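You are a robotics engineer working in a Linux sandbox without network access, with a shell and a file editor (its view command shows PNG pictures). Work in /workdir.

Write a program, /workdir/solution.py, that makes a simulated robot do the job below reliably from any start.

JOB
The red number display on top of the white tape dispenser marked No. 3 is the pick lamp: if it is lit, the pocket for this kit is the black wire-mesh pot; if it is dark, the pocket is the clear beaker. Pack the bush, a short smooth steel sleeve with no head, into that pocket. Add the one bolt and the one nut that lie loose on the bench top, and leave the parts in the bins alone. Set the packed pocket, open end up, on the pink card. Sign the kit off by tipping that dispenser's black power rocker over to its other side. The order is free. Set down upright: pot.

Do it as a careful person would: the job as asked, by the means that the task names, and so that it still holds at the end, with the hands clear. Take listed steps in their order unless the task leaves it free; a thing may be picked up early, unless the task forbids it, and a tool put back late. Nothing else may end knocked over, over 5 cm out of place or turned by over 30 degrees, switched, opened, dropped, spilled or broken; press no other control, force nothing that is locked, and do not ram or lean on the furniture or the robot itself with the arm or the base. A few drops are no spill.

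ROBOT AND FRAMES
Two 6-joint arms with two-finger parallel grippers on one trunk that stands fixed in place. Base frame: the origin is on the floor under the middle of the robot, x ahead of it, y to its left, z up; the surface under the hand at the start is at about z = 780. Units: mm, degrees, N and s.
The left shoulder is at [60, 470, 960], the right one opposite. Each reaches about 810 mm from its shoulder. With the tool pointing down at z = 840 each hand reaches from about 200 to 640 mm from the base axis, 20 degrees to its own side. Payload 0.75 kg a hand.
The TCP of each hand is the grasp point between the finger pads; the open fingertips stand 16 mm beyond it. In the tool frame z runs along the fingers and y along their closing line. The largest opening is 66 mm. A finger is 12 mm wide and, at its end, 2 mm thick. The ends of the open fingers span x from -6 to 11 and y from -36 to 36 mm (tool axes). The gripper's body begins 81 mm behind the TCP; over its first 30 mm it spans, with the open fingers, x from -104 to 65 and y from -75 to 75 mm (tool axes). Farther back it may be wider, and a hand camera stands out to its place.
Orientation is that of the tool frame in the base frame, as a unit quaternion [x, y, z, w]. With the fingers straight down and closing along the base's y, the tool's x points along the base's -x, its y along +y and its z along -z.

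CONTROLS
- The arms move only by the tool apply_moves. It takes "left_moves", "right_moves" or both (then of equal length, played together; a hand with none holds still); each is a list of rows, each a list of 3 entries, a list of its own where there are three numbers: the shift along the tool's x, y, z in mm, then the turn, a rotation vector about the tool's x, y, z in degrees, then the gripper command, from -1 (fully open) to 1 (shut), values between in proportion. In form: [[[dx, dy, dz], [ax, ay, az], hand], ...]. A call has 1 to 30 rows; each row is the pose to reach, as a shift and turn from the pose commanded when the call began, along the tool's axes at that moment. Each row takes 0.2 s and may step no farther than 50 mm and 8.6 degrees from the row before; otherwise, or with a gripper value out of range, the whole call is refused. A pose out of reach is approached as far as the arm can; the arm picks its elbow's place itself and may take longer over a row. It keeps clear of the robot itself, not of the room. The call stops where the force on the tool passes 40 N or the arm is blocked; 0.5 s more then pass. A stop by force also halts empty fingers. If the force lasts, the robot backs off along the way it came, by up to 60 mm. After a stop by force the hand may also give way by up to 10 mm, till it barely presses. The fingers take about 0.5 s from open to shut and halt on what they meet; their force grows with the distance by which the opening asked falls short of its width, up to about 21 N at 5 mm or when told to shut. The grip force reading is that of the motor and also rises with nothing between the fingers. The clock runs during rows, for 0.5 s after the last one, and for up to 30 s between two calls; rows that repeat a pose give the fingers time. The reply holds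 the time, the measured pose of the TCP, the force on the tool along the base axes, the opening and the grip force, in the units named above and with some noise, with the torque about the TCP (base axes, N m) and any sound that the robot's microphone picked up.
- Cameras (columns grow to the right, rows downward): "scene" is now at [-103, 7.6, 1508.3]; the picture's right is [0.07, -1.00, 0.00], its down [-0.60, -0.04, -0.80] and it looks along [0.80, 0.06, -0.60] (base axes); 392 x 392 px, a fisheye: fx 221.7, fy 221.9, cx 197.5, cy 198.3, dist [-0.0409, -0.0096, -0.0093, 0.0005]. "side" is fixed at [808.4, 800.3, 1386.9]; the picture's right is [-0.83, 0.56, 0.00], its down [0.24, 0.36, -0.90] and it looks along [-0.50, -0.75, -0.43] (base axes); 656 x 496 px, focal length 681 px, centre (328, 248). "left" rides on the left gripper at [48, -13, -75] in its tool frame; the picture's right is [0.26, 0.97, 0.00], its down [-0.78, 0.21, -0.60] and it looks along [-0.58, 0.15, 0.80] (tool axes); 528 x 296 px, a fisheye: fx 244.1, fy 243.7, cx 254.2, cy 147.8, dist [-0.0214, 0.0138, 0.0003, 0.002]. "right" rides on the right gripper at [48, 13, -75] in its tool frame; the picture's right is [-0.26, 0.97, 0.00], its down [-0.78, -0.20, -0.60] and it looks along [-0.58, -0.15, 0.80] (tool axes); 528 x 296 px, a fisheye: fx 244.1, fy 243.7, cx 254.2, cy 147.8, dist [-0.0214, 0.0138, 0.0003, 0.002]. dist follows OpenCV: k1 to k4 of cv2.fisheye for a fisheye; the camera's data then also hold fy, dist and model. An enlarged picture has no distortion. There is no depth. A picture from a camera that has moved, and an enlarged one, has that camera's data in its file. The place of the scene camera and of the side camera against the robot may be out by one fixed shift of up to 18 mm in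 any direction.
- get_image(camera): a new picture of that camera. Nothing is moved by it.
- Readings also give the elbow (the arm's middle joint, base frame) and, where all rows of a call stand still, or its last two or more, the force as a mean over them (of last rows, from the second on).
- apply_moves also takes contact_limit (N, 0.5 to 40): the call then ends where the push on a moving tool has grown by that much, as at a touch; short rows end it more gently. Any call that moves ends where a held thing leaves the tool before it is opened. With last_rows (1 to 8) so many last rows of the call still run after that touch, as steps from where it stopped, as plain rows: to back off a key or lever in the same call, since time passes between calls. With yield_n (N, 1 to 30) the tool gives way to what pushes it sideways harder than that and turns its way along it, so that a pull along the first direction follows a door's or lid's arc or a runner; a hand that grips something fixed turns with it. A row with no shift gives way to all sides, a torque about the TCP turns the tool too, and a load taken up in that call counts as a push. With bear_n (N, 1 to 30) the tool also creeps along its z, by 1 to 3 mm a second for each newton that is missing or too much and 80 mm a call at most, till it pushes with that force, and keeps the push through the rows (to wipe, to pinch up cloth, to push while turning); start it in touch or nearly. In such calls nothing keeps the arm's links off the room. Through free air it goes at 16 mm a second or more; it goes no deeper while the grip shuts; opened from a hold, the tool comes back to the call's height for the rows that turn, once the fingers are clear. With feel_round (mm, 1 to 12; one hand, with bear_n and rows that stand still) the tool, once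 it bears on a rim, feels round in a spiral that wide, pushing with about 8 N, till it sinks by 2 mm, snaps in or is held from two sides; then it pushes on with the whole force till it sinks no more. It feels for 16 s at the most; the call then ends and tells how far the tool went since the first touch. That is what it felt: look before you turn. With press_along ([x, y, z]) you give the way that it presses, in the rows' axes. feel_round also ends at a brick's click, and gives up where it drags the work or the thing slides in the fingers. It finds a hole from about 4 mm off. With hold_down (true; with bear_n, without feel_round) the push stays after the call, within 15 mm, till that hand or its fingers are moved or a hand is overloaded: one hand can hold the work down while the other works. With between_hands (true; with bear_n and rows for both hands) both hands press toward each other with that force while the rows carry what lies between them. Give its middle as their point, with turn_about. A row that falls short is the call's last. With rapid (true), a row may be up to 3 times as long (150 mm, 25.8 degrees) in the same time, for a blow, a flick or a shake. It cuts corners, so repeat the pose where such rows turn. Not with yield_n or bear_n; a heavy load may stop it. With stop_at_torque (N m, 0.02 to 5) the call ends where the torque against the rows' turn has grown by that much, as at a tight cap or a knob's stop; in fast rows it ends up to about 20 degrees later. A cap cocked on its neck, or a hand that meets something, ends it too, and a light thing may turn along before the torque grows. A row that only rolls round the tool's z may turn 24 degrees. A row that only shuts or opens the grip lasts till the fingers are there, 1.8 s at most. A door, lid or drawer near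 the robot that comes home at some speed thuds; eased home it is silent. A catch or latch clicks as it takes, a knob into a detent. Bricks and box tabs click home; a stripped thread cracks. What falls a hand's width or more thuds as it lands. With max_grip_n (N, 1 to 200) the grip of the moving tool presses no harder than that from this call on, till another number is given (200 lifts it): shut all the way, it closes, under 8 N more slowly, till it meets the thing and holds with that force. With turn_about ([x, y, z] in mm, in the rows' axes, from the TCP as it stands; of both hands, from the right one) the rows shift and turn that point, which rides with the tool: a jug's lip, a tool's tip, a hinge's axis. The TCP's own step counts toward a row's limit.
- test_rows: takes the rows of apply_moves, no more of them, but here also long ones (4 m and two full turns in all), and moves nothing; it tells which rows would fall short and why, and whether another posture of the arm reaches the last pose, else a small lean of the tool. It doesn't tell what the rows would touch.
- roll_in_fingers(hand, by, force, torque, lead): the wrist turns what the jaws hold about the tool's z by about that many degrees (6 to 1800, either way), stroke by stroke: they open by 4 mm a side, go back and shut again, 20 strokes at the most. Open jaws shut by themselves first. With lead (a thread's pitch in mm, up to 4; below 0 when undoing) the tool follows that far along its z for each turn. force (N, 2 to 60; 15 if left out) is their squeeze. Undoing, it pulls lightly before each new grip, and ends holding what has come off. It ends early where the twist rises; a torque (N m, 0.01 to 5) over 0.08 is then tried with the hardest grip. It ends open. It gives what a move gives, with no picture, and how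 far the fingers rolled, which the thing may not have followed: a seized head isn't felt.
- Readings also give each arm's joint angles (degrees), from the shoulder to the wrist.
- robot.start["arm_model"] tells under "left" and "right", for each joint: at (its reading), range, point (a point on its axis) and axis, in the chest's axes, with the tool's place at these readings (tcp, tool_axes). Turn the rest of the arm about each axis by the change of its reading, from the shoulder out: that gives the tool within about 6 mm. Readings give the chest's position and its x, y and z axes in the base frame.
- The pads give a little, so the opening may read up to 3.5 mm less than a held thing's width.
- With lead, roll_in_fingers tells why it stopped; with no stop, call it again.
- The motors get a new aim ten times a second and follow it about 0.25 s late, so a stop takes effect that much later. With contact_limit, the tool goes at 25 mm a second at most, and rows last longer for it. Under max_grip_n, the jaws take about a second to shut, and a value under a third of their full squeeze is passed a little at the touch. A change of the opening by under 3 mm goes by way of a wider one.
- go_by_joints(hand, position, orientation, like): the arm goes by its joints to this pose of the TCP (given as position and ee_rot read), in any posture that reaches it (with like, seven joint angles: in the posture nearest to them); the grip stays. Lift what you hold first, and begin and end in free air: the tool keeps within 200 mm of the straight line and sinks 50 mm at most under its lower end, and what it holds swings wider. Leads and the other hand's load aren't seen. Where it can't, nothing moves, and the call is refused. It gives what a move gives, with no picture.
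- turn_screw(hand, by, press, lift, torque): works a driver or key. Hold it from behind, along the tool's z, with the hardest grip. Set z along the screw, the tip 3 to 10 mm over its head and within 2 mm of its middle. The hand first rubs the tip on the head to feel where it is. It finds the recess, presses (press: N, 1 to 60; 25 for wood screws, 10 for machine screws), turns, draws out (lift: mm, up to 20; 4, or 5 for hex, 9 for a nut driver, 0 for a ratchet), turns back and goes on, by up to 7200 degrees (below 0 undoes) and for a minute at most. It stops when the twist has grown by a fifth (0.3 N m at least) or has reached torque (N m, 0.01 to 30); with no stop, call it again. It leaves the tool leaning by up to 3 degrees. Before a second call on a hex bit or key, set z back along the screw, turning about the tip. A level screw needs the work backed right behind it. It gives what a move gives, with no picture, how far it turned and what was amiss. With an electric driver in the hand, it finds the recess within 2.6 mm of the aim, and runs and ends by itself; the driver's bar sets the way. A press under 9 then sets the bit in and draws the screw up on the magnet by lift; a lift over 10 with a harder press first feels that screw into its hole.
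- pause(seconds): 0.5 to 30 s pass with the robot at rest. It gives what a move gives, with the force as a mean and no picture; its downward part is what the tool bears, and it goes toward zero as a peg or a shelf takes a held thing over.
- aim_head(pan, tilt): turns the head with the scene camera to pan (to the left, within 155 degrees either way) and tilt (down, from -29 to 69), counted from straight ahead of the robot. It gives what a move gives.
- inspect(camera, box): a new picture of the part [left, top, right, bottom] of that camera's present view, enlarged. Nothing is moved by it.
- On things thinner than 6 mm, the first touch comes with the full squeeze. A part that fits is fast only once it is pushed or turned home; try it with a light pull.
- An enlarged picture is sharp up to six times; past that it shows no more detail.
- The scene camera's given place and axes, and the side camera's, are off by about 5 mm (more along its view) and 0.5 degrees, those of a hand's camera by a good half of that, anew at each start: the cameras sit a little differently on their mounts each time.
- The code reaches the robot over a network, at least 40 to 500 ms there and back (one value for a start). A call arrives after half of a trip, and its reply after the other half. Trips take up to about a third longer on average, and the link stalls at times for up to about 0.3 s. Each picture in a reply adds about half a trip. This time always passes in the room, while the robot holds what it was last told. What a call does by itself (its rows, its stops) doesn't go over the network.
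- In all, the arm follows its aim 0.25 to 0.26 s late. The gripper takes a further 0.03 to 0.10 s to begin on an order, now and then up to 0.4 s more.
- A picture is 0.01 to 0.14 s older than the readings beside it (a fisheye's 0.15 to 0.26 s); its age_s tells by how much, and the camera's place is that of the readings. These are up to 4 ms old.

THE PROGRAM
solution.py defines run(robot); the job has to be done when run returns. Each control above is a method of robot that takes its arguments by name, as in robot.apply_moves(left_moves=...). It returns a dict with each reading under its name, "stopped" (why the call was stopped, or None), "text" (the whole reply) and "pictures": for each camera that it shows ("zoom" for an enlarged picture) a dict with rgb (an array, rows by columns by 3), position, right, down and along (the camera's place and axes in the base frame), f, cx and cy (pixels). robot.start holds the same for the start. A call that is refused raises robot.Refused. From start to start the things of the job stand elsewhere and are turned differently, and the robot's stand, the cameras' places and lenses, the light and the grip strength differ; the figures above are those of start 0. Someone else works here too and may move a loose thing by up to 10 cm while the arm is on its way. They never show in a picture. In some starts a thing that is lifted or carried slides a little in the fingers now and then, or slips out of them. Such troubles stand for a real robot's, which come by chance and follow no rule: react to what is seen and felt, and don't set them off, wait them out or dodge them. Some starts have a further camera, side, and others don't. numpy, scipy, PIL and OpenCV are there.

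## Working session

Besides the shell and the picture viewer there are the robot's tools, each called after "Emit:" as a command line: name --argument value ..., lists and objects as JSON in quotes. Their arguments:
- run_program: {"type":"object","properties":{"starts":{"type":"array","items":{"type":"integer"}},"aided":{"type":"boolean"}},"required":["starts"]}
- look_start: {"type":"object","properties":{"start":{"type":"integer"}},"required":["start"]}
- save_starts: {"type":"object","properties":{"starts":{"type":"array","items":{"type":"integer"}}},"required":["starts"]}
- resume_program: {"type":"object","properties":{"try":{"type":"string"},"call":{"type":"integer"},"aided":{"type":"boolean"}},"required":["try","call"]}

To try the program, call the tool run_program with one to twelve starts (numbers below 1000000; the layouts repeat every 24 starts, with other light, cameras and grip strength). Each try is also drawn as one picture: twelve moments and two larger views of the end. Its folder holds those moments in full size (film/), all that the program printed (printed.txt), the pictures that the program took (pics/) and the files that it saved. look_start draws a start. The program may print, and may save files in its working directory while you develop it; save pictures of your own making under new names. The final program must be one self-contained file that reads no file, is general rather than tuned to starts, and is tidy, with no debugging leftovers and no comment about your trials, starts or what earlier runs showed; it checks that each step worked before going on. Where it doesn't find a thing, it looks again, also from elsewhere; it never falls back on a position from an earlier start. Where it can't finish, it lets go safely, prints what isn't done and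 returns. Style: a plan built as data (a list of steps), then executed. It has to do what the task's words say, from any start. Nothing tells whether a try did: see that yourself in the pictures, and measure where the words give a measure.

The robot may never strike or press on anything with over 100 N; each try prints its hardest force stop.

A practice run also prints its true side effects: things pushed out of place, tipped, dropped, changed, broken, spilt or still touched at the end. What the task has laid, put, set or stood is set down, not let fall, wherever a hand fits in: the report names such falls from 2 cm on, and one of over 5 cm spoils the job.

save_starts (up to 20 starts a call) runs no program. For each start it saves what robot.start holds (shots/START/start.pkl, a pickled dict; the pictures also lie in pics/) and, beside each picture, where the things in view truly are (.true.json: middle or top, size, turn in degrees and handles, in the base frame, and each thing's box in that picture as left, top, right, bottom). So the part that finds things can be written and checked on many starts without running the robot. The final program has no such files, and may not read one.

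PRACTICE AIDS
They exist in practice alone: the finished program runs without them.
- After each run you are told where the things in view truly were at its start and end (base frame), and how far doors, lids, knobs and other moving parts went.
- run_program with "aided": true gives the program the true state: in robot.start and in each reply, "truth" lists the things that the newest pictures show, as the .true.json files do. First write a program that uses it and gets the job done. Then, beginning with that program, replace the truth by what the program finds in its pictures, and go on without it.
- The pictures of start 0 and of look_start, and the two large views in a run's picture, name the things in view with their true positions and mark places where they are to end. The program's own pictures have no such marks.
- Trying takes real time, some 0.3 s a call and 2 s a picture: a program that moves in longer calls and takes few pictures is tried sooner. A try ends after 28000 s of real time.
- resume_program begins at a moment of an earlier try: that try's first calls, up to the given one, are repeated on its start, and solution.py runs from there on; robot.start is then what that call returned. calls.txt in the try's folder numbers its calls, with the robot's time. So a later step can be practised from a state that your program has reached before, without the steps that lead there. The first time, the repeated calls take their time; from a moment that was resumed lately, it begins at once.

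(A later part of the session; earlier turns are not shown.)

Emit:
run_program --starts '[119,120,121,122,123,124]'

```text
start 119: the program ran to its end; ended at 330 s after 170 calls; force stops 0; side effects: none; picture: runs/036_start119/film.png
truly, at the start (base frame, mm): steel spacer middle [338.0, -278.0, 785.0], turned 117.0 degrees; pen pot middle [403.0, -144.0, 829.0], turned 86.0 degrees; bolt middle [407.0, -23.0, 789.0], turned -94.0 degrees; nut middle [286.0, -230.0, 784.0], turned -56.0 degrees; index card middle [348.0, 40.0, 781.0], turned -89.0 degrees; third dispenser power switch middle [648.0, 279.0, 939.0], turned to 7.0 degrees (shut -7.0, open 7.0)
truly, at the end (base frame, mm): steel spacer middle [349.0, 37.0, 791.0], turned -88.0 degrees; pen pot middle [344.0, 44.0, 831.0], turned 109.0 degrees; bolt middle [330.0, 42.0, 794.0], turned -86.0 degrees; nut middle [364.0, 60.0, 794.0], turned 100.0 degrees; index card middle [347.0, 39.0, 781.0], turned -88.0 degrees; third dispenser power switch middle [648.0, 279.0, 939.0], turned to -7.0 degrees (shut -7.0, open 7.0); lab beaker middle [443.0, -346.0, 827.0], turned -90.0 degrees
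truly, parts that move: third dispenser power switch turns from -7 (shut) to 7 (open) degrees: 7 at the start, -7 to 7 on the way, -7 at the end; pressure roller wheel turns from 0 (shut) to 360 (open) degrees: 1.3 at the start, 1.3 to 1.3 on the way, 1.3 at the end; third dispenser mode switch turns from -7 (shut) to 7 (open) degrees: -7 at the start, -7 to -7 on the way, -7 at the end; third dispenser reel hub turns from 0 (shut) to 360 (open) degrees: 0 at the start, 0 to 0 on the way, -0 at the end; third dispenser long length key slides from 0 (shut) to 2 (open) mm: -0 at the start, -0 to -0 on the way, -0 at the end; third dispenser short length key slides from 0 (shut) to 2 (open) mm: -0 at the start, -0 to -0 on the way, -0 at the end; third dispenser roller knob turns from -70 (shut) to 70 (open) degrees: 70 at the start, 70 to 70 on the way, 70 at the end; third dispenser feed key slides from 0 (shut) to 2 (open) mm: -0 at the start, -0 to -0 on the way, -0 at the end
right hand: calibrate the camera
left hand: calibrate the camera
right hand: take the nut
right hand: pack the nut
right hand: check the nut
right hand: take the bush
right hand: pack the bush
right hand: check the bush
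right hand: take the bolt
right hand: pack the bolt
right hand: check the bolt
right hand: carry the pot
left hand: tip the rocker
the kit is packed and signed off

start 120: the program ran to its end; ended at 358 s after 206 calls; force stops 0; side effects: none; picture: runs/036_start120/film.png
truly, at the start (base frame, mm): steel spacer middle [409.0, -343.0, 785.0], turned -24.0 degrees; pen pot middle [519.0, -233.0, 829.0], turned -28.0 degrees; bolt middle [330.0, -247.0, 789.0], turned 177.0 degrees; nut middle [343.0, -285.0, 784.0], turned 41.0 degrees; index card middle [402.0, -73.0, 781.0], turned -80.0 degrees; third dispenser power switch middle [698.0, 279.0, 939.0], turned to 7.0 degrees (shut -7.0, open 7.0)
truly, at the end (base frame, mm): steel spacer middle [420.0, -65.0, 791.0], turned 2.0 degrees; pen pot middle [405.0, -70.0, 831.0], turned -5.0 degrees; bolt middle [405.0, -70.0, 807.0], turned 46.0 degrees; nut middle [398.0, -75.0, 794.0], turned -179.0 degrees; index card middle [402.0, -73.0, 781.0], turned -80.0 degrees; third dispenser power switch middle [698.0, 279.0, 939.0], turned to -7.0 degrees (shut -7.0, open 7.0); lab beaker middle [493.0, -469.0, 827.0], turned -90.0 degrees
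truly, parts that move: third dispenser power switch turns from -7 (shut) to 7 (open) degrees: 7 at the start, -7 to 7 on the way, -7 at the end; pressure roller wheel turns from 0 (shut) to 360 (open) degrees: 1.3 at the start, 1.3 to 1.3 on the way, 1.3 at the end; third dispenser mode switch turns from -7 (shut) to 7 (open) degrees: -7 at the start, -7 to -7 on the way, -7 at the end; third dispenser reel hub turns from 0 (shut) to 360 (open) degrees: 0 at the start, 0 to 0 on the way, -0 at the end; third dispenser long length key slides from 0 (shut) to 2 (open) mm: -0 at the start, -0 to -0 on the way, -0 at the end; third dispenser short length key slides from 0 (shut) to 2 (open) mm: -0 at the start, -0 to -0 on the way, -0 at the end; third dispenser feed key slides from 0 (shut) to 2 (open) mm: -0 at the start, -0 to -0 on the way, -0 at the end; third dispenser tab length key slides from 0 (shut) to 2 (open) mm: -0 at the start, -0 to -0 on the way, -0 at the end
right hand: calibrate the camera
left hand: calibrate the camera
right hand: take the bush
right hand: pack the bush
right hand: check the bush
right hand: take the nut
right hand: pack the nut
right hand: check the nut
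right hand: take the bolt
setback: the right arm was stopped: stopped in row 6 (right hand): the held thing left the tool; the commanded pose is now the measured one
right hand: take the bolt
right hand: pack the bolt
right hand: check the bolt
right hand: carry the pot
left hand: tip the rocker
the kit is packed and signed off

start 121: the program ran to its end; ended at 373 s after 212 calls; force stops 0; side effects: none; picture: runs/036_start121/film.png
truly, at the start (base frame, mm): steel spacer middle [418.0, -187.0, 785.0], turned 88.0 degrees; pen pot middle [470.0, 14.0, 829.0], turned 67.0 degrees; bolt middle [422.0, -82.0, 789.0], turned -89.0 degrees; nut middle [531.0, -115.0, 784.0], turned 105.0 degrees; index card middle [342.0, 181.0, 781.0], turned -68.0 degrees; third dispenser power switch middle [698.0, 229.0, 939.0], turned to 7.0 degrees (shut -7.0, open 7.0); lab beaker middle [493.0, -228.0, 827.0], turned -90.0 degrees
truly, at the end (base frame, mm): steel spacer middle [324.0, 204.0, 791.0], turned 27.0 degrees; pen pot middle [337.0, 181.0, 831.0], turned 63.0 degrees; bolt middle [331.0, 173.0, 794.0], turned 165.0 degrees; nut middle [336.0, 194.0, 790.0], turned 162.0 degrees; index card middle [342.0, 181.0, 781.0], turned -68.0 degrees; third dispenser power switch middle [698.0, 229.0, 939.0], turned to -7.0 degrees (shut -7.0, open 7.0)
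truly, parts that move: third dispenser power switch turns from -7 (shut) to 7 (open) degrees: 7 at the start, -7 to 7 on the way, -7 at the end; third dispenser mode switch turns from -7 (shut) to 7 (open) degrees: -7 at the start, -7 to -7 on the way, -7 at the end; third dispenser long length key slides from 0 (shut) to 2 (open) mm: -0 at the start, -0 to -0 on the way, -0 at the end; third dispenser short length key slides from 0 (shut) to 2 (open) mm: -0 at the start, -0 to -0 on the way, -0 at the end; third dispenser tab length key slides from 0 (shut) to 2 (open) mm: -0 at the start, -0 to -0 on the way, -0 at the end; third dispenser feed key slides from 0 (shut) to 2 (open) mm: -0 at the start, -0 to -0 on the way, -0 at the end; third dispenser reel hub turns from 0 (shut) to 360 (open) degrees: 0 at the start, 0 to 0 on the way, 0 at the end; pressure roller wheel turns from 0 (shut) to 360 (open) degrees: 1.3 at the start, 1.3 to 1.3 on the way, 1.3 at the end
right hand: calibrate the camera
left hand: calibrate the camera
left hand: carry the pot
right hand: take the bolt
right hand: pack the bolt
right hand: check the bolt
right hand: take the nut
right hand: pack the nut
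right hand: check the nut
right hand: take the bush
right hand: pack the bush
right hand: check the bush
left hand: carry the pot
left hand: tip the rocker
the kit is packed and signed off

start 122: the program ran to its end; ended at 359 s after 180 calls; force stops 0; side effects: none; picture: runs/036_start122/film.png
truly, at the start (base frame, mm): steel spacer middle [396.0, -438.0, 785.0], turned -20.0 degrees; pen pot middle [459.0, -219.0, 829.0], turned -10.0 degrees; bolt middle [339.0, -264.0, 789.0], turned -107.0 degrees; nut middle [373.0, -353.0, 784.0], turned -23.0 degrees; index card middle [441.0, -29.0, 781.0], turned 96.0 degrees; third dispenser power switch middle [648.0, 229.0, 939.0], turned to 7.0 degrees (shut -7.0, open 7.0)
truly, at the end (base frame, mm): steel spacer middle [416.0, -15.0, 791.0], turned 74.0 degrees; pen pot middle [443.0, -22.0, 831.0], turned 5.0 degrees; bolt middle [439.0, -26.0, 795.0], turned -111.0 degrees; nut middle [461.0, -35.0, 790.0], turned -19.0 degrees; index card middle [441.0, -29.0, 781.0], turned 96.0 degrees; third dispenser power switch middle [648.0, 229.0, 939.0], turned to -7.0 degrees (shut -7.0, open 7.0); lab beaker middle [443.0, -500.0, 827.0], turned -90.0 degrees
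truly, parts that move: third dispenser power switch turns from -7 (shut) to 7 (open) degrees: 7 at the start, -7 to 7 on the way, -7 at the end; pressure roller wheel turns from 0 (shut) to 360 (open) degrees: 1.3 at the start, 1.3 to 1.3 on the way, 1.3 at the end; third dispenser mode switch turns from -7 (shut) to 7 (open) degrees: -7 at the start, -7 to -7 on the way, -7 at the end; third dispenser reel hub turns from 0 (shut) to 360 (open) degrees: 0 at the start, 0 to 0 on the way, -0 at the end; third dispenser long length key slides from 0 (shut) to 2 (open) mm: -0 at the start, -0 to -0 on the way, -0 at the end; third dispenser short length key slides from 0 (shut) to 2 (open) mm: -0 at the start, -0 to -0 on the way, -0 at the end; third dispenser roller knob turns from -70 (shut) to 70 (open) degrees: 70 at the start, 70 to 70 on the way, 70 at the end; third dispenser feed key slides from 0 (shut) to 2 (open) mm: -0 at the start, -0 to -0 on the way, -0 at the end
right hand: calibrate the camera
left hand: calibrate the camera
right hand: take the nut
setback: the nut is not where it was seen
right hand: take the bolt
right hand: pack the bolt
right hand: check the bolt
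right hand: take the nut
right hand: pack the nut
right hand: check the nut
right hand: take the bush
right hand: pack the bush
right hand: check the bush
right hand: carry the pot
left hand: tip the rocker
the kit is packed and signed off

start 123: the program ran to its end; ended at 365 s after 205 calls; force stops 0; side effects: none; picture: runs/036_start123/film.png
truly, at the start (base frame, mm): steel spacer middle [341.0, -287.0, 785.0], turned -40.0 degrees; pen pot middle [478.0, -71.0, 829.0], turned -95.0 degrees; bolt middle [384.0, -206.0, 789.0], turned 71.0 degrees; nut middle [454.0, -223.0, 784.0], turned 11.0 degrees; index card middle [413.0, 81.0, 781.0], turned -30.0 degrees; third dispenser power switch middle [648.0, 279.0, 939.0], turned to 7.0 degrees (shut -7.0, open 7.0); third dispenser mode switch middle [648.0, 142.0, 939.0], turned to -7.0 degrees (shut -7.0, open 7.0)
truly, at the end (base frame, mm): steel spacer middle [382.0, 84.0, 791.0], turned 80.0 degrees; pen pot middle [408.0, 78.0, 831.0], turned -58.0 degrees; bolt middle [420.0, 80.0, 797.0], turned 85.0 degrees; nut middle [412.0, 93.0, 790.0], turned 73.0 degrees; index card middle [413.0, 81.0, 781.0], turned -30.0 degrees; third dispenser power switch middle [648.0, 279.0, 939.0], turned to -7.0 degrees (shut -7.0, open 7.0); lab beaker middle [443.0, -435.0, 827.0], turned -90.0 degrees
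truly, parts that move: third dispenser power switch turns from -7 (shut) to 7 (open) degrees: 7 at the start, -7 to 7 on the way, -7 at the end; third dispenser mode switch turns from -7 (shut) to 7 (open) degrees: -7 at the start, -7 to -7 on the way, -7 at the end; pressure roller wheel turns from 0 (shut) to 360 (open) degrees: 1.3 at the start, 1.3 to 1.3 on the way, 1.3 at the end; third dispenser reel hub turns from 0 (shut) to 360 (open) degrees: 0 at the start, 0 to 0 on the way, -0 at the end; third dispenser long length key slides from 0 (shut) to 2 (open) mm: -0 at the start, -0 to -0 on the way, -0 at the end; third dispenser short length key slides from 0 (shut) to 2 (open) mm: -0 at the start, -0 to -0 on the way, -0 at the end; third dispenser tab length key slides from 0 (shut) to 2 (open) mm: -0 at the start, -0 to -0 on the way, -0 at the end; third dispenser feed key slides from 0 (shut) to 2 (open) mm: -0 at the start, -0 to -0 on the way, -0 at the end
right hand: calibrate the camera
left hand: calibrate the camera
right hand: carry the pot
right hand: take the nut
right hand: pack the nut
right hand: check the nut
right hand: take the bolt
right hand: pack the bolt
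right hand: check the bolt
right hand: take the bush
right hand: pack the bush
right hand: check the bush
left hand: carry the pot
left hand: tip the rocker
the kit is packed and signed off

start 124: the program ran to its end; ended at 334 s after 182 calls; force stops 0; side effects: none; picture: runs/036_start124/film.png
truly, at the start (base frame, mm): steel spacer middle [260.0, -170.0, 785.0], turned -102.0 degrees; pen pot middle [481.0, -322.0, 829.0], turned 80.0 degrees; bolt middle [292.0, -268.0, 789.0], turned -46.0 degrees; nut middle [495.0, -205.0, 784.0], turned -87.0 degrees; index card middle [341.0, -4.0, 781.0], turned 35.0 degrees; third dispenser power switch middle [648.0, 279.0, 939.0], turned to 7.0 degrees (shut -7.0, open 7.0)
truly, at the end (base frame, mm): steel spacer middle [355.0, 1.0, 791.0], turned 55.0 degrees; pen pot middle [341.0, -1.0, 831.0], turned 118.0 degrees; bolt middle [345.0, -7.0, 801.0], turned 65.0 degrees; nut middle [325.0, 5.0, 790.0], turned 107.0 degrees; index card middle [341.0, -4.0, 781.0], turned 35.0 degrees; third dispenser power switch middle [648.0, 279.0, 939.0], turned to -7.0 degrees (shut -7.0, open 7.0); lab beaker middle [443.0, -450.0, 827.0], turned -90.0 degrees
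truly, parts that move: third dispenser power switch turns from -7 (shut) to 7 (open) degrees: 7 at the start, -7 to 7 on the way, -7 at the end; pressure roller wheel turns from 0 (shut) to 360 (open) degrees: 1.3 at the start, 1.3 to 1.3 on the way, 1.3 at the end; third dispenser mode switch turns from -7 (shut) to 7 (open) degrees: -7 at the start, -7 to -7 on the way, -7 at the end; third dispenser reel hub turns from 0 (shut) to 360 (open) degrees: 0 at the start, 0 to 0 on the way, -0 at the end; third dispenser long length key slides from 0 (shut) to 2 (open) mm: -0 at the start, -0 to -0 on the way, -0 at the end; third dispenser short length key slides from 0 (shut) to 2 (open) mm: -0 at the start, -0 to -0 on the way, -0 at the end; third dispenser tab length key slides from 0 (shut) to 2 (open) mm: -0 at the start, -0 to -0 on the way, -0 at the end; third dispenser feed key slides from 0 (shut) to 2 (open) mm: -0 at the start, -0 to -0 on the way, -0 at the end
right hand: calibrate the camera
left hand: calibrate the camera
right hand: take the bush
setback: the bush is not where it was seen
right hand: take the bush
right hand: pack the bush
right hand: check the bush
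right hand: take the bolt
right hand: pack the bolt
right hand: check the bolt
right hand: take the nut
right hand: pack the nut
right hand: check the nut
right hand: carry the pot
left hand: tip the rocker
the kit is packed and signed off
```

Emit:
run_program --starts '[125,126,127,128,129,130]'

```text
start 125: the program ran to its end; ended at 308 s after 187 calls; force stops 0; side effects: none; picture: runs/037_start125/film.png
truly, at the start (base frame, mm): steel spacer middle [400.0, -127.0, 785.0], turned 145.0 degrees; pen pot middle [482.0, 14.0, 829.0], turned -139.0 degrees; bolt middle [310.0, -136.0, 789.0], turned 21.0 degrees; nut middle [429.0, -306.0, 784.0], turned -171.0 degrees; index card middle [351.0, 14.0, 781.0], turned 162.0 degrees; third dispenser power switch middle [698.0, 279.0, 939.0], turned to 7.0 degrees (shut -7.0, open 7.0)
truly, at the end (base frame, mm): steel spacer middle [354.0, 36.0, 798.0], turned -155.0 degrees; pen pot middle [341.0, 20.0, 831.0], turned -131.0 degrees; bolt middle [342.0, 26.0, 795.0], turned 72.0 degrees; nut middle [330.0, 37.0, 794.0], turned 169.0 degrees; index card middle [348.0, 13.0, 781.0], turned 161.0 degrees; third dispenser power switch middle [698.0, 279.0, 939.0], turned to -7.0 degrees (shut -7.0, open 7.0); lab beaker middle [493.0, -383.0, 827.0], turned -90.0 degrees
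truly, parts that move: third dispenser power switch turns from -7 (shut) to 7 (open) degrees: 7 at the start, -7 to 7 on the way, -7 at the end; third dispenser mode switch turns from -7 (shut) to 7 (open) degrees: -7 at the start, -7 to -7 on the way, -7 at the end; pressure roller wheel turns from 0 (shut) to 360 (open) degrees: 1.3 at the start, 1.3 to 1.3 on the way, 1.3 at the end; third dispenser reel hub turns from 0 (shut) to 360 (open) degrees: 0 at the start, 0 to 0 on the way, 0 at the end; third dispenser long length key slides from 0 (shut) to 2 (open) mm: -0 at the start, -0 to -0 on the way, -0 at the end; third dispenser tab length key slides from 0 (shut) to 2 (open) mm: -0 at the start, -0 to -0 on the way, -0 at the end; third dispenser short length key slides from 0 (shut) to 2 (open) mm: -0 at the start, -0 to -0 on the way, -0 at the end; third dispenser feed key slides from 0 (shut) to 2 (open) mm: -0 at the start, -0 to -0 on the way, -0 at the end
right hand: calibrate the camera
left hand: calibrate the camera
right hand: carry the pot
right hand: take the bolt
right hand: pack the bolt
right hand: check the bolt
right hand: take the nut
right hand: pack the nut
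right hand: check the nut
right hand: take the bush
right hand: pack the bush
right hand: check the bush
left hand: tip the rocker
the kit is packed and signed off

start 126: the program ran to its end; ended at 348 s after 210 calls; force stops 0; side effects: none; picture: runs/037_start126/film.png
truly, at the start (base frame, mm): steel spacer middle [367.0, -144.0, 785.0], turned 110.0 degrees; pen pot middle [480.0, 60.0, 829.0], turned 39.0 degrees; bolt middle [310.0, -57.0, 789.0], turned -178.0 degrees; nut middle [380.0, -53.0, 784.0], turned -149.0 degrees; index card middle [321.0, 249.0, 781.0], turned 37.0 degrees; third dispenser power switch middle [648.0, 279.0, 939.0], turned to 7.0 degrees (shut -7.0, open 7.0); third dispenser long length key middle [648.0, 197.0, 936.0], slid to -0.0 (shut 0.0, open 2.0); third dispenser short length key middle [648.0, 216.0, 936.0], slid to -0.0 (shut 0.0, open 2.0); third dispenser tab length key middle [648.0, 235.0, 936.0], slid to -0.0 (shut 0.0, open 2.0); third dispenser feed key middle [648.0, 254.0, 936.0], slid to -0.0 (shut 0.0, open 2.0); third dispenser mode switch middle [648.0, 142.0, 939.0], turned to -7.0 degrees (shut -7.0, open 7.0)
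truly, at the end (base frame, mm): steel spacer middle [303.0, 240.0, 791.0], turned -153.0 degrees; pen pot middle [322.0, 243.0, 831.0], turned 37.0 degrees; bolt middle [323.0, 258.0, 795.0], turned 167.0 degrees; nut middle [327.0, 239.0, 790.0], turned -158.0 degrees; index card middle [321.0, 250.0, 781.0], turned 37.0 degrees; third dispenser power switch middle [648.0, 279.0, 939.0], turned to -7.0 degrees (shut -7.0, open 7.0)
truly, parts that move: third dispenser power switch turns from -7 (shut) to 7 (open) degrees: 7 at the start, -7 to 7 on the way, -7 at the end; third dispenser long length key slides from 0 (shut) to 2 (open) mm: -0 at the start, -0 to -0 on the way, -0 at the end; third dispenser short length key slides from 0 (shut) to 2 (open) mm: -0 at the start, -0 to -0 on the way, -0 at the end; third dispenser tab length key slides from 0 (shut) to 2 (open) mm: -0 at the start, -0 to -0 on the way, -0 at the end; third dispenser feed key slides from 0 (shut) to 2 (open) mm: -0 at the start, -0 to -0 on the way, -0 at the end; third dispenser mode switch turns from -7 (shut) to 7 (open) degrees: -7 at the start, -7 to -7 on the way, -7 at the end; third dispenser reel hub turns from 0 (shut) to 360 (open) degrees: 0 at the start, 0 to 0 on the way, -0 at the end; third dispenser roller knob turns from -70 (shut) to 70 (open) degrees: 70 at the start, 70 to 70 on the way, 70 at the end
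right hand: calibrate the camera
left hand: calibrate the camera
left hand: carry the pot
left hand: take the bolt
left hand: pack the bolt
left hand: check the bolt
left hand: take the nut
left hand: pack the nut
left hand: check the nut
left hand: take the bush
left hand: pack the bush
left hand: check the bush
left hand: tip the rocker
the kit is packed and signed off

start 127: the program ran to its end; ended at 370 s after 210 calls; force stops 0; side effects: none; picture: runs/037_start127/film.png
truly, at the start (base frame, mm): steel spacer middle [422.0, -230.0, 785.0], turned -122.0 degrees; pen pot middle [467.0, -12.0, 829.0], turned -41.0 degrees; bolt middle [286.0, 86.0, 789.0], turned 40.0 degrees; nut middle [322.0, -277.0, 784.0], turned -93.0 degrees; index card middle [361.0, 175.0, 781.0], turned 0.0 degrees; third dispenser power switch middle [648.0, 279.0, 939.0], turned to 7.0 degrees (shut -7.0, open 7.0); lab beaker middle [443.0, -313.0, 827.0], turned -90.0 degrees
truly, at the end (base frame, mm): steel spacer middle [349.0, 187.0, 791.0], turned -149.0 degrees; pen pot middle [360.0, 172.0, 831.0], turned -5.0 degrees; bolt middle [372.0, 179.0, 795.0], turned -61.0 degrees; nut middle [352.0, 167.0, 790.0], turned -67.0 degrees; index card middle [361.0, 175.0, 781.0], turned 0.0 degrees; third dispenser power switch middle [648.0, 279.0, 939.0], turned to -7.0 degrees (shut -7.0, open 7.0); lab beaker middle [443.0, -313.0, 827.0], turned -90.0 degrees
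truly, parts that move: third dispenser power switch turns from -7 (shut) to 7 (open) degrees: 7 at the start, -7 to 7 on the way, -7 at the end; pressure roller wheel turns from 0 (shut) to 360 (open) degrees: 1.3 at the start, 1.3 to 1.3 on the way, 1.3 at the end; third dispenser mode switch turns from -7 (shut) to 7 (open) degrees: -7 at the start, -7 to -7 on the way, -7 at the end; third dispenser reel hub turns from 0 (shut) to 360 (open) degrees: 0 at the start, 0 to 0 on the way, -0 at the end; third dispenser long length key slides from 0 (shut) to 2 (open) mm: -0 at the start, -0 to -0 on the way, -0 at the end; third dispenser short length key slides from 0 (shut) to 2 (open) mm: -0 at the start, -0 to -0 on the way, -0 at the end; third dispenser tab length key slides from 0 (shut) to 2 (open) mm: -0 at the start, -0 to -0 on the way, -0 at the end; third dispenser feed key slides from 0 (shut) to 2 (open) mm: -0 at the start, -0 to -0 on the way, -0 at the end
right hand: calibrate the camera
left hand: calibrate the camera
right hand: carry the pot
right hand: take the nut
right hand: pack the nut
right hand: check the nut
right hand: take the bush
setback: the bush is not where it was seen
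right hand: take the bush
right hand: pack the bush
right hand: check the bush
left hand: take the bolt
left hand: pack the bolt
left hand: check the bolt
left hand: carry the pot
left hand: tip the rocker
the kit is packed and signed off

start 128: the program ran to its end; ended at 328 s after 195 calls; force stops 0; side effects: none; picture: runs/037_start128/film.png
truly, at the start (base frame, mm): steel spacer middle [372.0, -213.0, 785.0], turned 90.0 degrees; pen pot middle [461.0, 11.0, 829.0], turned 84.0 degrees; bolt middle [351.0, -21.0, 789.0], turned -118.0 degrees; nut middle [543.0, -120.0, 784.0], turned 37.0 degrees; index card middle [362.0, 167.0, 781.0], turned 76.0 degrees; third dispenser power switch middle [698.0, 229.0, 939.0], turned to 7.0 degrees (shut -7.0, open 7.0); lab beaker middle [456.0, -328.0, 827.0], turned -90.0 degrees
truly, at the end (base frame, mm): steel spacer middle [382.0, 176.0, 791.0], turned -82.0 degrees; pen pot middle [362.0, 165.0, 831.0], turned 90.0 degrees; bolt middle [350.0, 175.0, 792.0], turned -135.0 degrees; nut middle [364.0, 169.0, 790.0], turned 171.0 degrees; index card middle [362.0, 167.0, 781.0], turned 76.0 degrees; third dispenser power switch middle [698.0, 229.0, 939.0], turned to -7.0 degrees (shut -7.0, open 7.0); lab beaker middle [456.0, -328.0, 827.0], turned -90.0 degrees
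truly, parts that move: third dispenser power switch turns from -7 (shut) to 7 (open) degrees: 7 at the start, -7 to 7 on the way, -7 at the end; third dispenser mode switch turns from -7 (shut) to 7 (open) degrees: -7 at the start, -7 to -7 on the way, -7 at the end; third dispenser long length key slides from 0 (shut) to 2 (open) mm: -0 at the start, -0 to -0 on the way, -0 at the end; third dispenser reel hub turns from 0 (shut) to 360 (open) degrees: 0 at the start, 0 to 0 on the way, -0 at the end; third dispenser feed key slides from 0 (shut) to 2 (open) mm: -0 at the start, -0 to -0 on the way, -0 at the end; pressure roller wheel turns from 0 (shut) to 360 (open) degrees: 1.3 at the start, 1.3 to 1.3 on the way, 1.3 at the end; third dispenser roller knob turns from -70 (shut) to 70 (open) degrees: 70 at the start, 70 to 70 on the way, 70 at the end; third dispenser short length key slides from 0 (shut) to 2 (open) mm: -0 at the start, -0 to -0 on the way, -0 at the end
right hand: calibrate the camera
left hand: calibrate the camera
right hand: carry the pot
right hand: take the bush
right hand: pack the bush
right hand: check the bush
right hand: take the bolt
right hand: pack the bolt
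right hand: check the bolt
right hand: take the nut
right hand: pack the nut
right hand: check the nut
left hand: carry the pot
left hand: tip the rocker
the kit is packed and signed off

start 129: the program ran to its end; ended at 427 s after 210 calls; force stops 0; side effects: none; picture: runs/037_start129/film.png
truly, at the start (base frame, mm): steel spacer middle [445.0, -339.0, 785.0], turned -54.0 degrees; pen pot middle [459.0, -156.0, 829.0], turned -67.0 degrees; bolt middle [340.0, -134.0, 789.0], turned -50.0 degrees; nut middle [356.0, -340.0, 784.0], turned -1.0 degrees; index card middle [452.0, 26.0, 781.0], turned 124.0 degrees; third dispenser power switch middle [698.0, 279.0, 939.0], turned to 7.0 degrees (shut -7.0, open 7.0)
truly, at the end (base frame, mm): steel spacer middle [436.0, 13.0, 791.0], turned 98.0 degrees; pen pot middle [457.0, 23.0, 831.0], turned -35.0 degrees; bolt middle [465.0, 23.0, 793.0], turned -108.0 degrees; nut middle [433.0, 34.0, 794.0], turned -11.0 degrees; index card middle [452.0, 26.0, 781.0], turned 124.0 degrees; third dispenser power switch middle [698.0, 279.0, 939.0], turned to -7.0 degrees (shut -7.0, open 7.0); lab beaker middle [493.0, -439.0, 827.0], turned -90.0 degrees
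truly, parts that move: third dispenser power switch turns from -7 (shut) to 7 (open) degrees: 7 at the start, -7 to 7 on the way, -7 at the end; pressure roller wheel turns from 0 (shut) to 360 (open) degrees: 1.3 at the start, 1.3 to 1.3 on the way, 1.3 at the end; third dispenser mode switch turns from -7 (shut) to 7 (open) degrees: -7 at the start, -7 to -7 on the way, -7 at the end; third dispenser reel hub turns from 0 (shut) to 360 (open) degrees: 0 at the start, 0 to 0 on the way, -0 at the end; third dispenser short length key slides from 0 (shut) to 2 (open) mm: -0 at the start, -0 to -0 on the way, -0 at the end; third dispenser long length key slides from 0 (shut) to 2 (open) mm: -0 at the start, -0 to -0 on the way, -0 at the end; third dispenser tab length key slides from 0 (shut) to 2 (open) mm: -0 at the start, -0 to -0 on the way, -0 at the end; third dispenser feed key slides from 0 (shut) to 2 (open) mm: -0 at the start, -0 to -0 on the way, -0 at the end
right hand: calibrate the camera
left hand: calibrate the camera
right hand: take the nut
right hand: pack the nut
right hand: check the nut
right hand: take the bush
right hand: pack the bush
right hand: check the bush
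right hand: take the bolt
setback: the bolt is not where it was seen
right hand: take the bolt
right hand: pack the bolt
right hand: check the bolt
right hand: carry the pot
left hand: carry the pot
left hand: tip the rocker
the kit is packed and signed off

start 130: the program ran to its end; ended at 295 s after 171 calls; force stops 0; side effects: none; picture: runs/037_start130/film.png
truly, at the start (base frame, mm): steel spacer middle [340.0, -217.0, 785.0], turned 159.0 degrees; pen pot middle [305.0, -40.0, 829.0], turned 92.0 degrees; bolt middle [409.0, 80.0, 789.0], turned 72.0 degrees; nut middle [494.0, -171.0, 784.0], turned 135.0 degrees; index card middle [302.0, 141.0, 781.0], turned 37.0 degrees; third dispenser power switch middle [648.0, 229.0, 939.0], turned to 7.0 degrees (shut -7.0, open 7.0); third dispenser tab length key middle [648.0, 185.0, 936.0], slid to -0.0 (shut 0.0, open 2.0); third dispenser feed key middle [648.0, 204.0, 936.0], slid to -0.0 (shut 0.0, open 2.0); third dispenser short length key middle [648.0, 166.0, 936.0], slid to -0.0 (shut 0.0, open 2.0); lab beaker middle [443.0, -272.0, 827.0], turned -90.0 degrees; third dispenser long length key middle [648.0, 147.0, 936.0], slid to -0.0 (shut 0.0, open 2.0); third dispenser mode switch middle [648.0, 92.0, 939.0], turned to -7.0 degrees (shut -7.0, open 7.0)
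truly, at the end (base frame, mm): steel spacer middle [286.0, 120.0, 791.0], turned -31.0 degrees; pen pot middle [300.0, 140.0, 831.0], turned 106.0 degrees; bolt middle [303.0, 149.0, 794.0], turned 135.0 degrees; nut middle [296.0, 136.0, 790.0], turned 134.0 degrees; index card middle [302.0, 141.0, 781.0], turned 37.0 degrees; third dispenser power switch middle [648.0, 229.0, 939.0], turned to -7.0 degrees (shut -7.0, open 7.0); lab beaker middle [443.0, -272.0, 827.0], turned -90.0 degrees
truly, parts that move: third dispenser power switch turns from -7 (shut) to 7 (open) degrees: 7 at the start, -7 to 7 on the way, -7 at the end; third dispenser tab length key slides from 0 (shut) to 2 (open) mm: -0 at the start, -0 to -0 on the way, -0 at the end; third dispenser feed key slides from 0 (shut) to 2 (open) mm: -0 at the start, -0 to -0 on the way, -0 at the end; third dispenser short length key slides from 0 (shut) to 2 (open) mm: -0 at the start, -0 to -0 on the way, -0 at the end; third dispenser long length key slides from 0 (shut) to 2 (open) mm: -0 at the start, -0 to -0 on the way, -0 at the end; third dispenser mode switch turns from -7 (shut) to 7 (open) degrees: -7 at the start, -7 to -7 on the way, -7 at the end; pressure roller wheel turns from 0 (shut) to 360 (open) degrees: 1.3 at the start, 1.3 to 1.3 on the way, 1.3 at the end; third dispenser reel hub turns from 0 (shut) to 360 (open) degrees: 0 at the start, 0 to 0 on the way, -0 at the end
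right hand: calibrate the camera
left hand: calibrate the camera
right hand: take the nut
right hand: pack the nut
right hand: check the nut
left hand: take the bolt
left hand: pack the bolt
left hand: check the bolt
right hand: take the bush
right hand: pack the bush
right hand: check the bush
left hand: carry the pot
left hand: tip the rocker
the kit is packed and signed off
```

```bash
cd /workdir && md5sum solution.py dev/final_v4.py runs/037_start130/solution.py; grep -c "" solution.py; grep -H "setback\|not done" runs/03[4-7]_start*/printed.txt | cut -c1-150; grep -l "packed and signed off" runs/03[4-7]_start*/printed.txt | wc -l
```

```text
490c576843d57c3cda57ca1bea06c3c0  solution.py
490c576843d57c3cda57ca1bea06c3c0  dev/final_v4.py
490c576843d57c3cda57ca1bea06c3c0  runs/037_start130/solution.py
1429
runs/035_start114/printed.txt:setback: the pot is not where it was seen
runs/036_start120/printed.txt:setback: the right arm was stopped: stopped in row 6 (right hand): the held thing left the tool; the commanded pose is n
runs/036_start122/printed.txt:setback: the nut is not where it was seen
runs/036_start124/printed.txt:setback: the bush is not where it was seen
runs/037_start127/printed.txt:setback: the bush is not where it was seen
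runs/037_start129/printed.txt:setback: the bolt is not where it was seen
24
```

View /workdir/runs/037_start130/film.png

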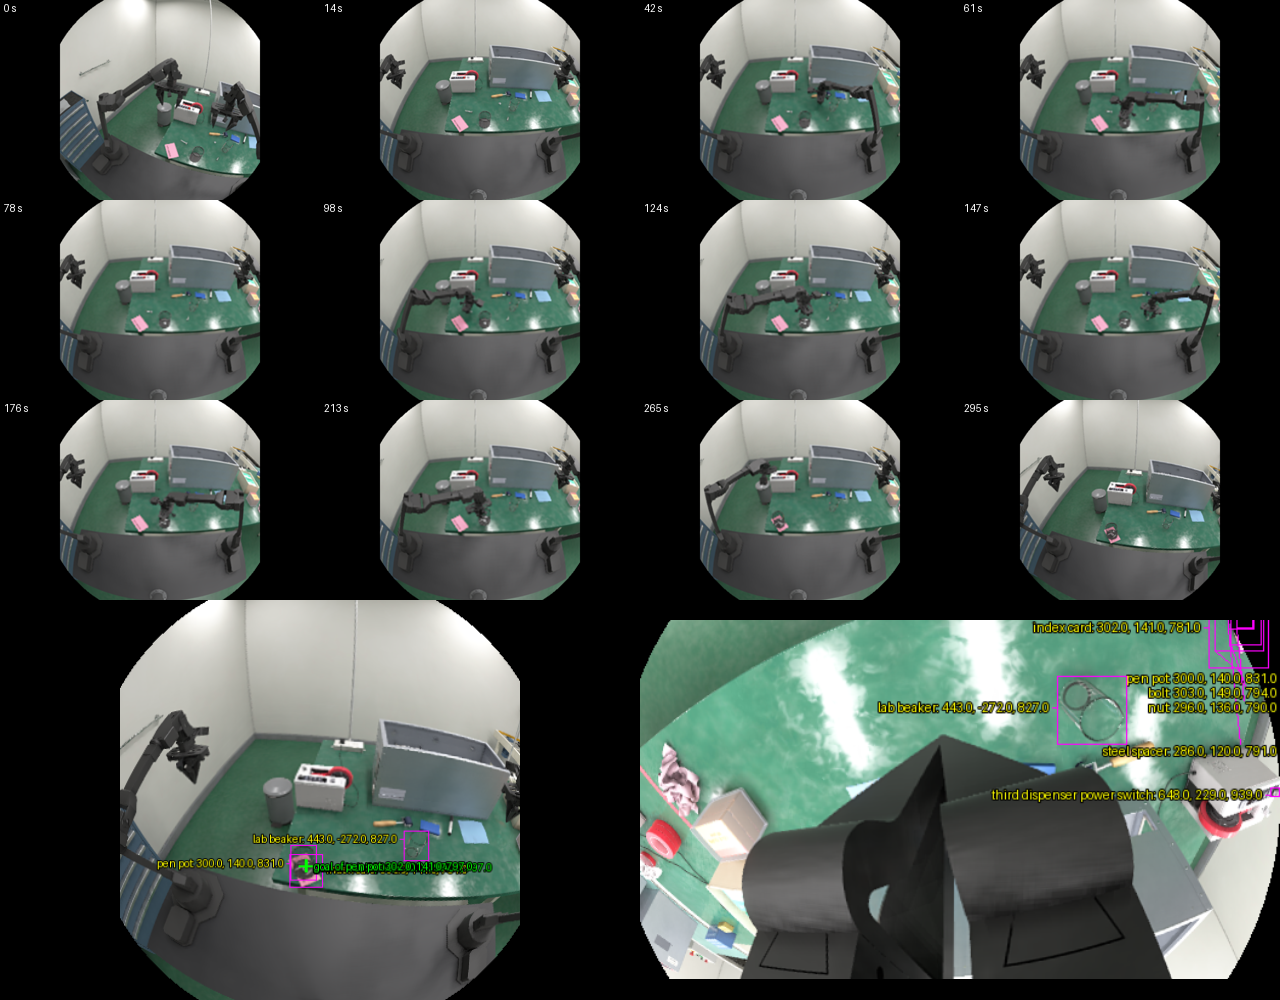

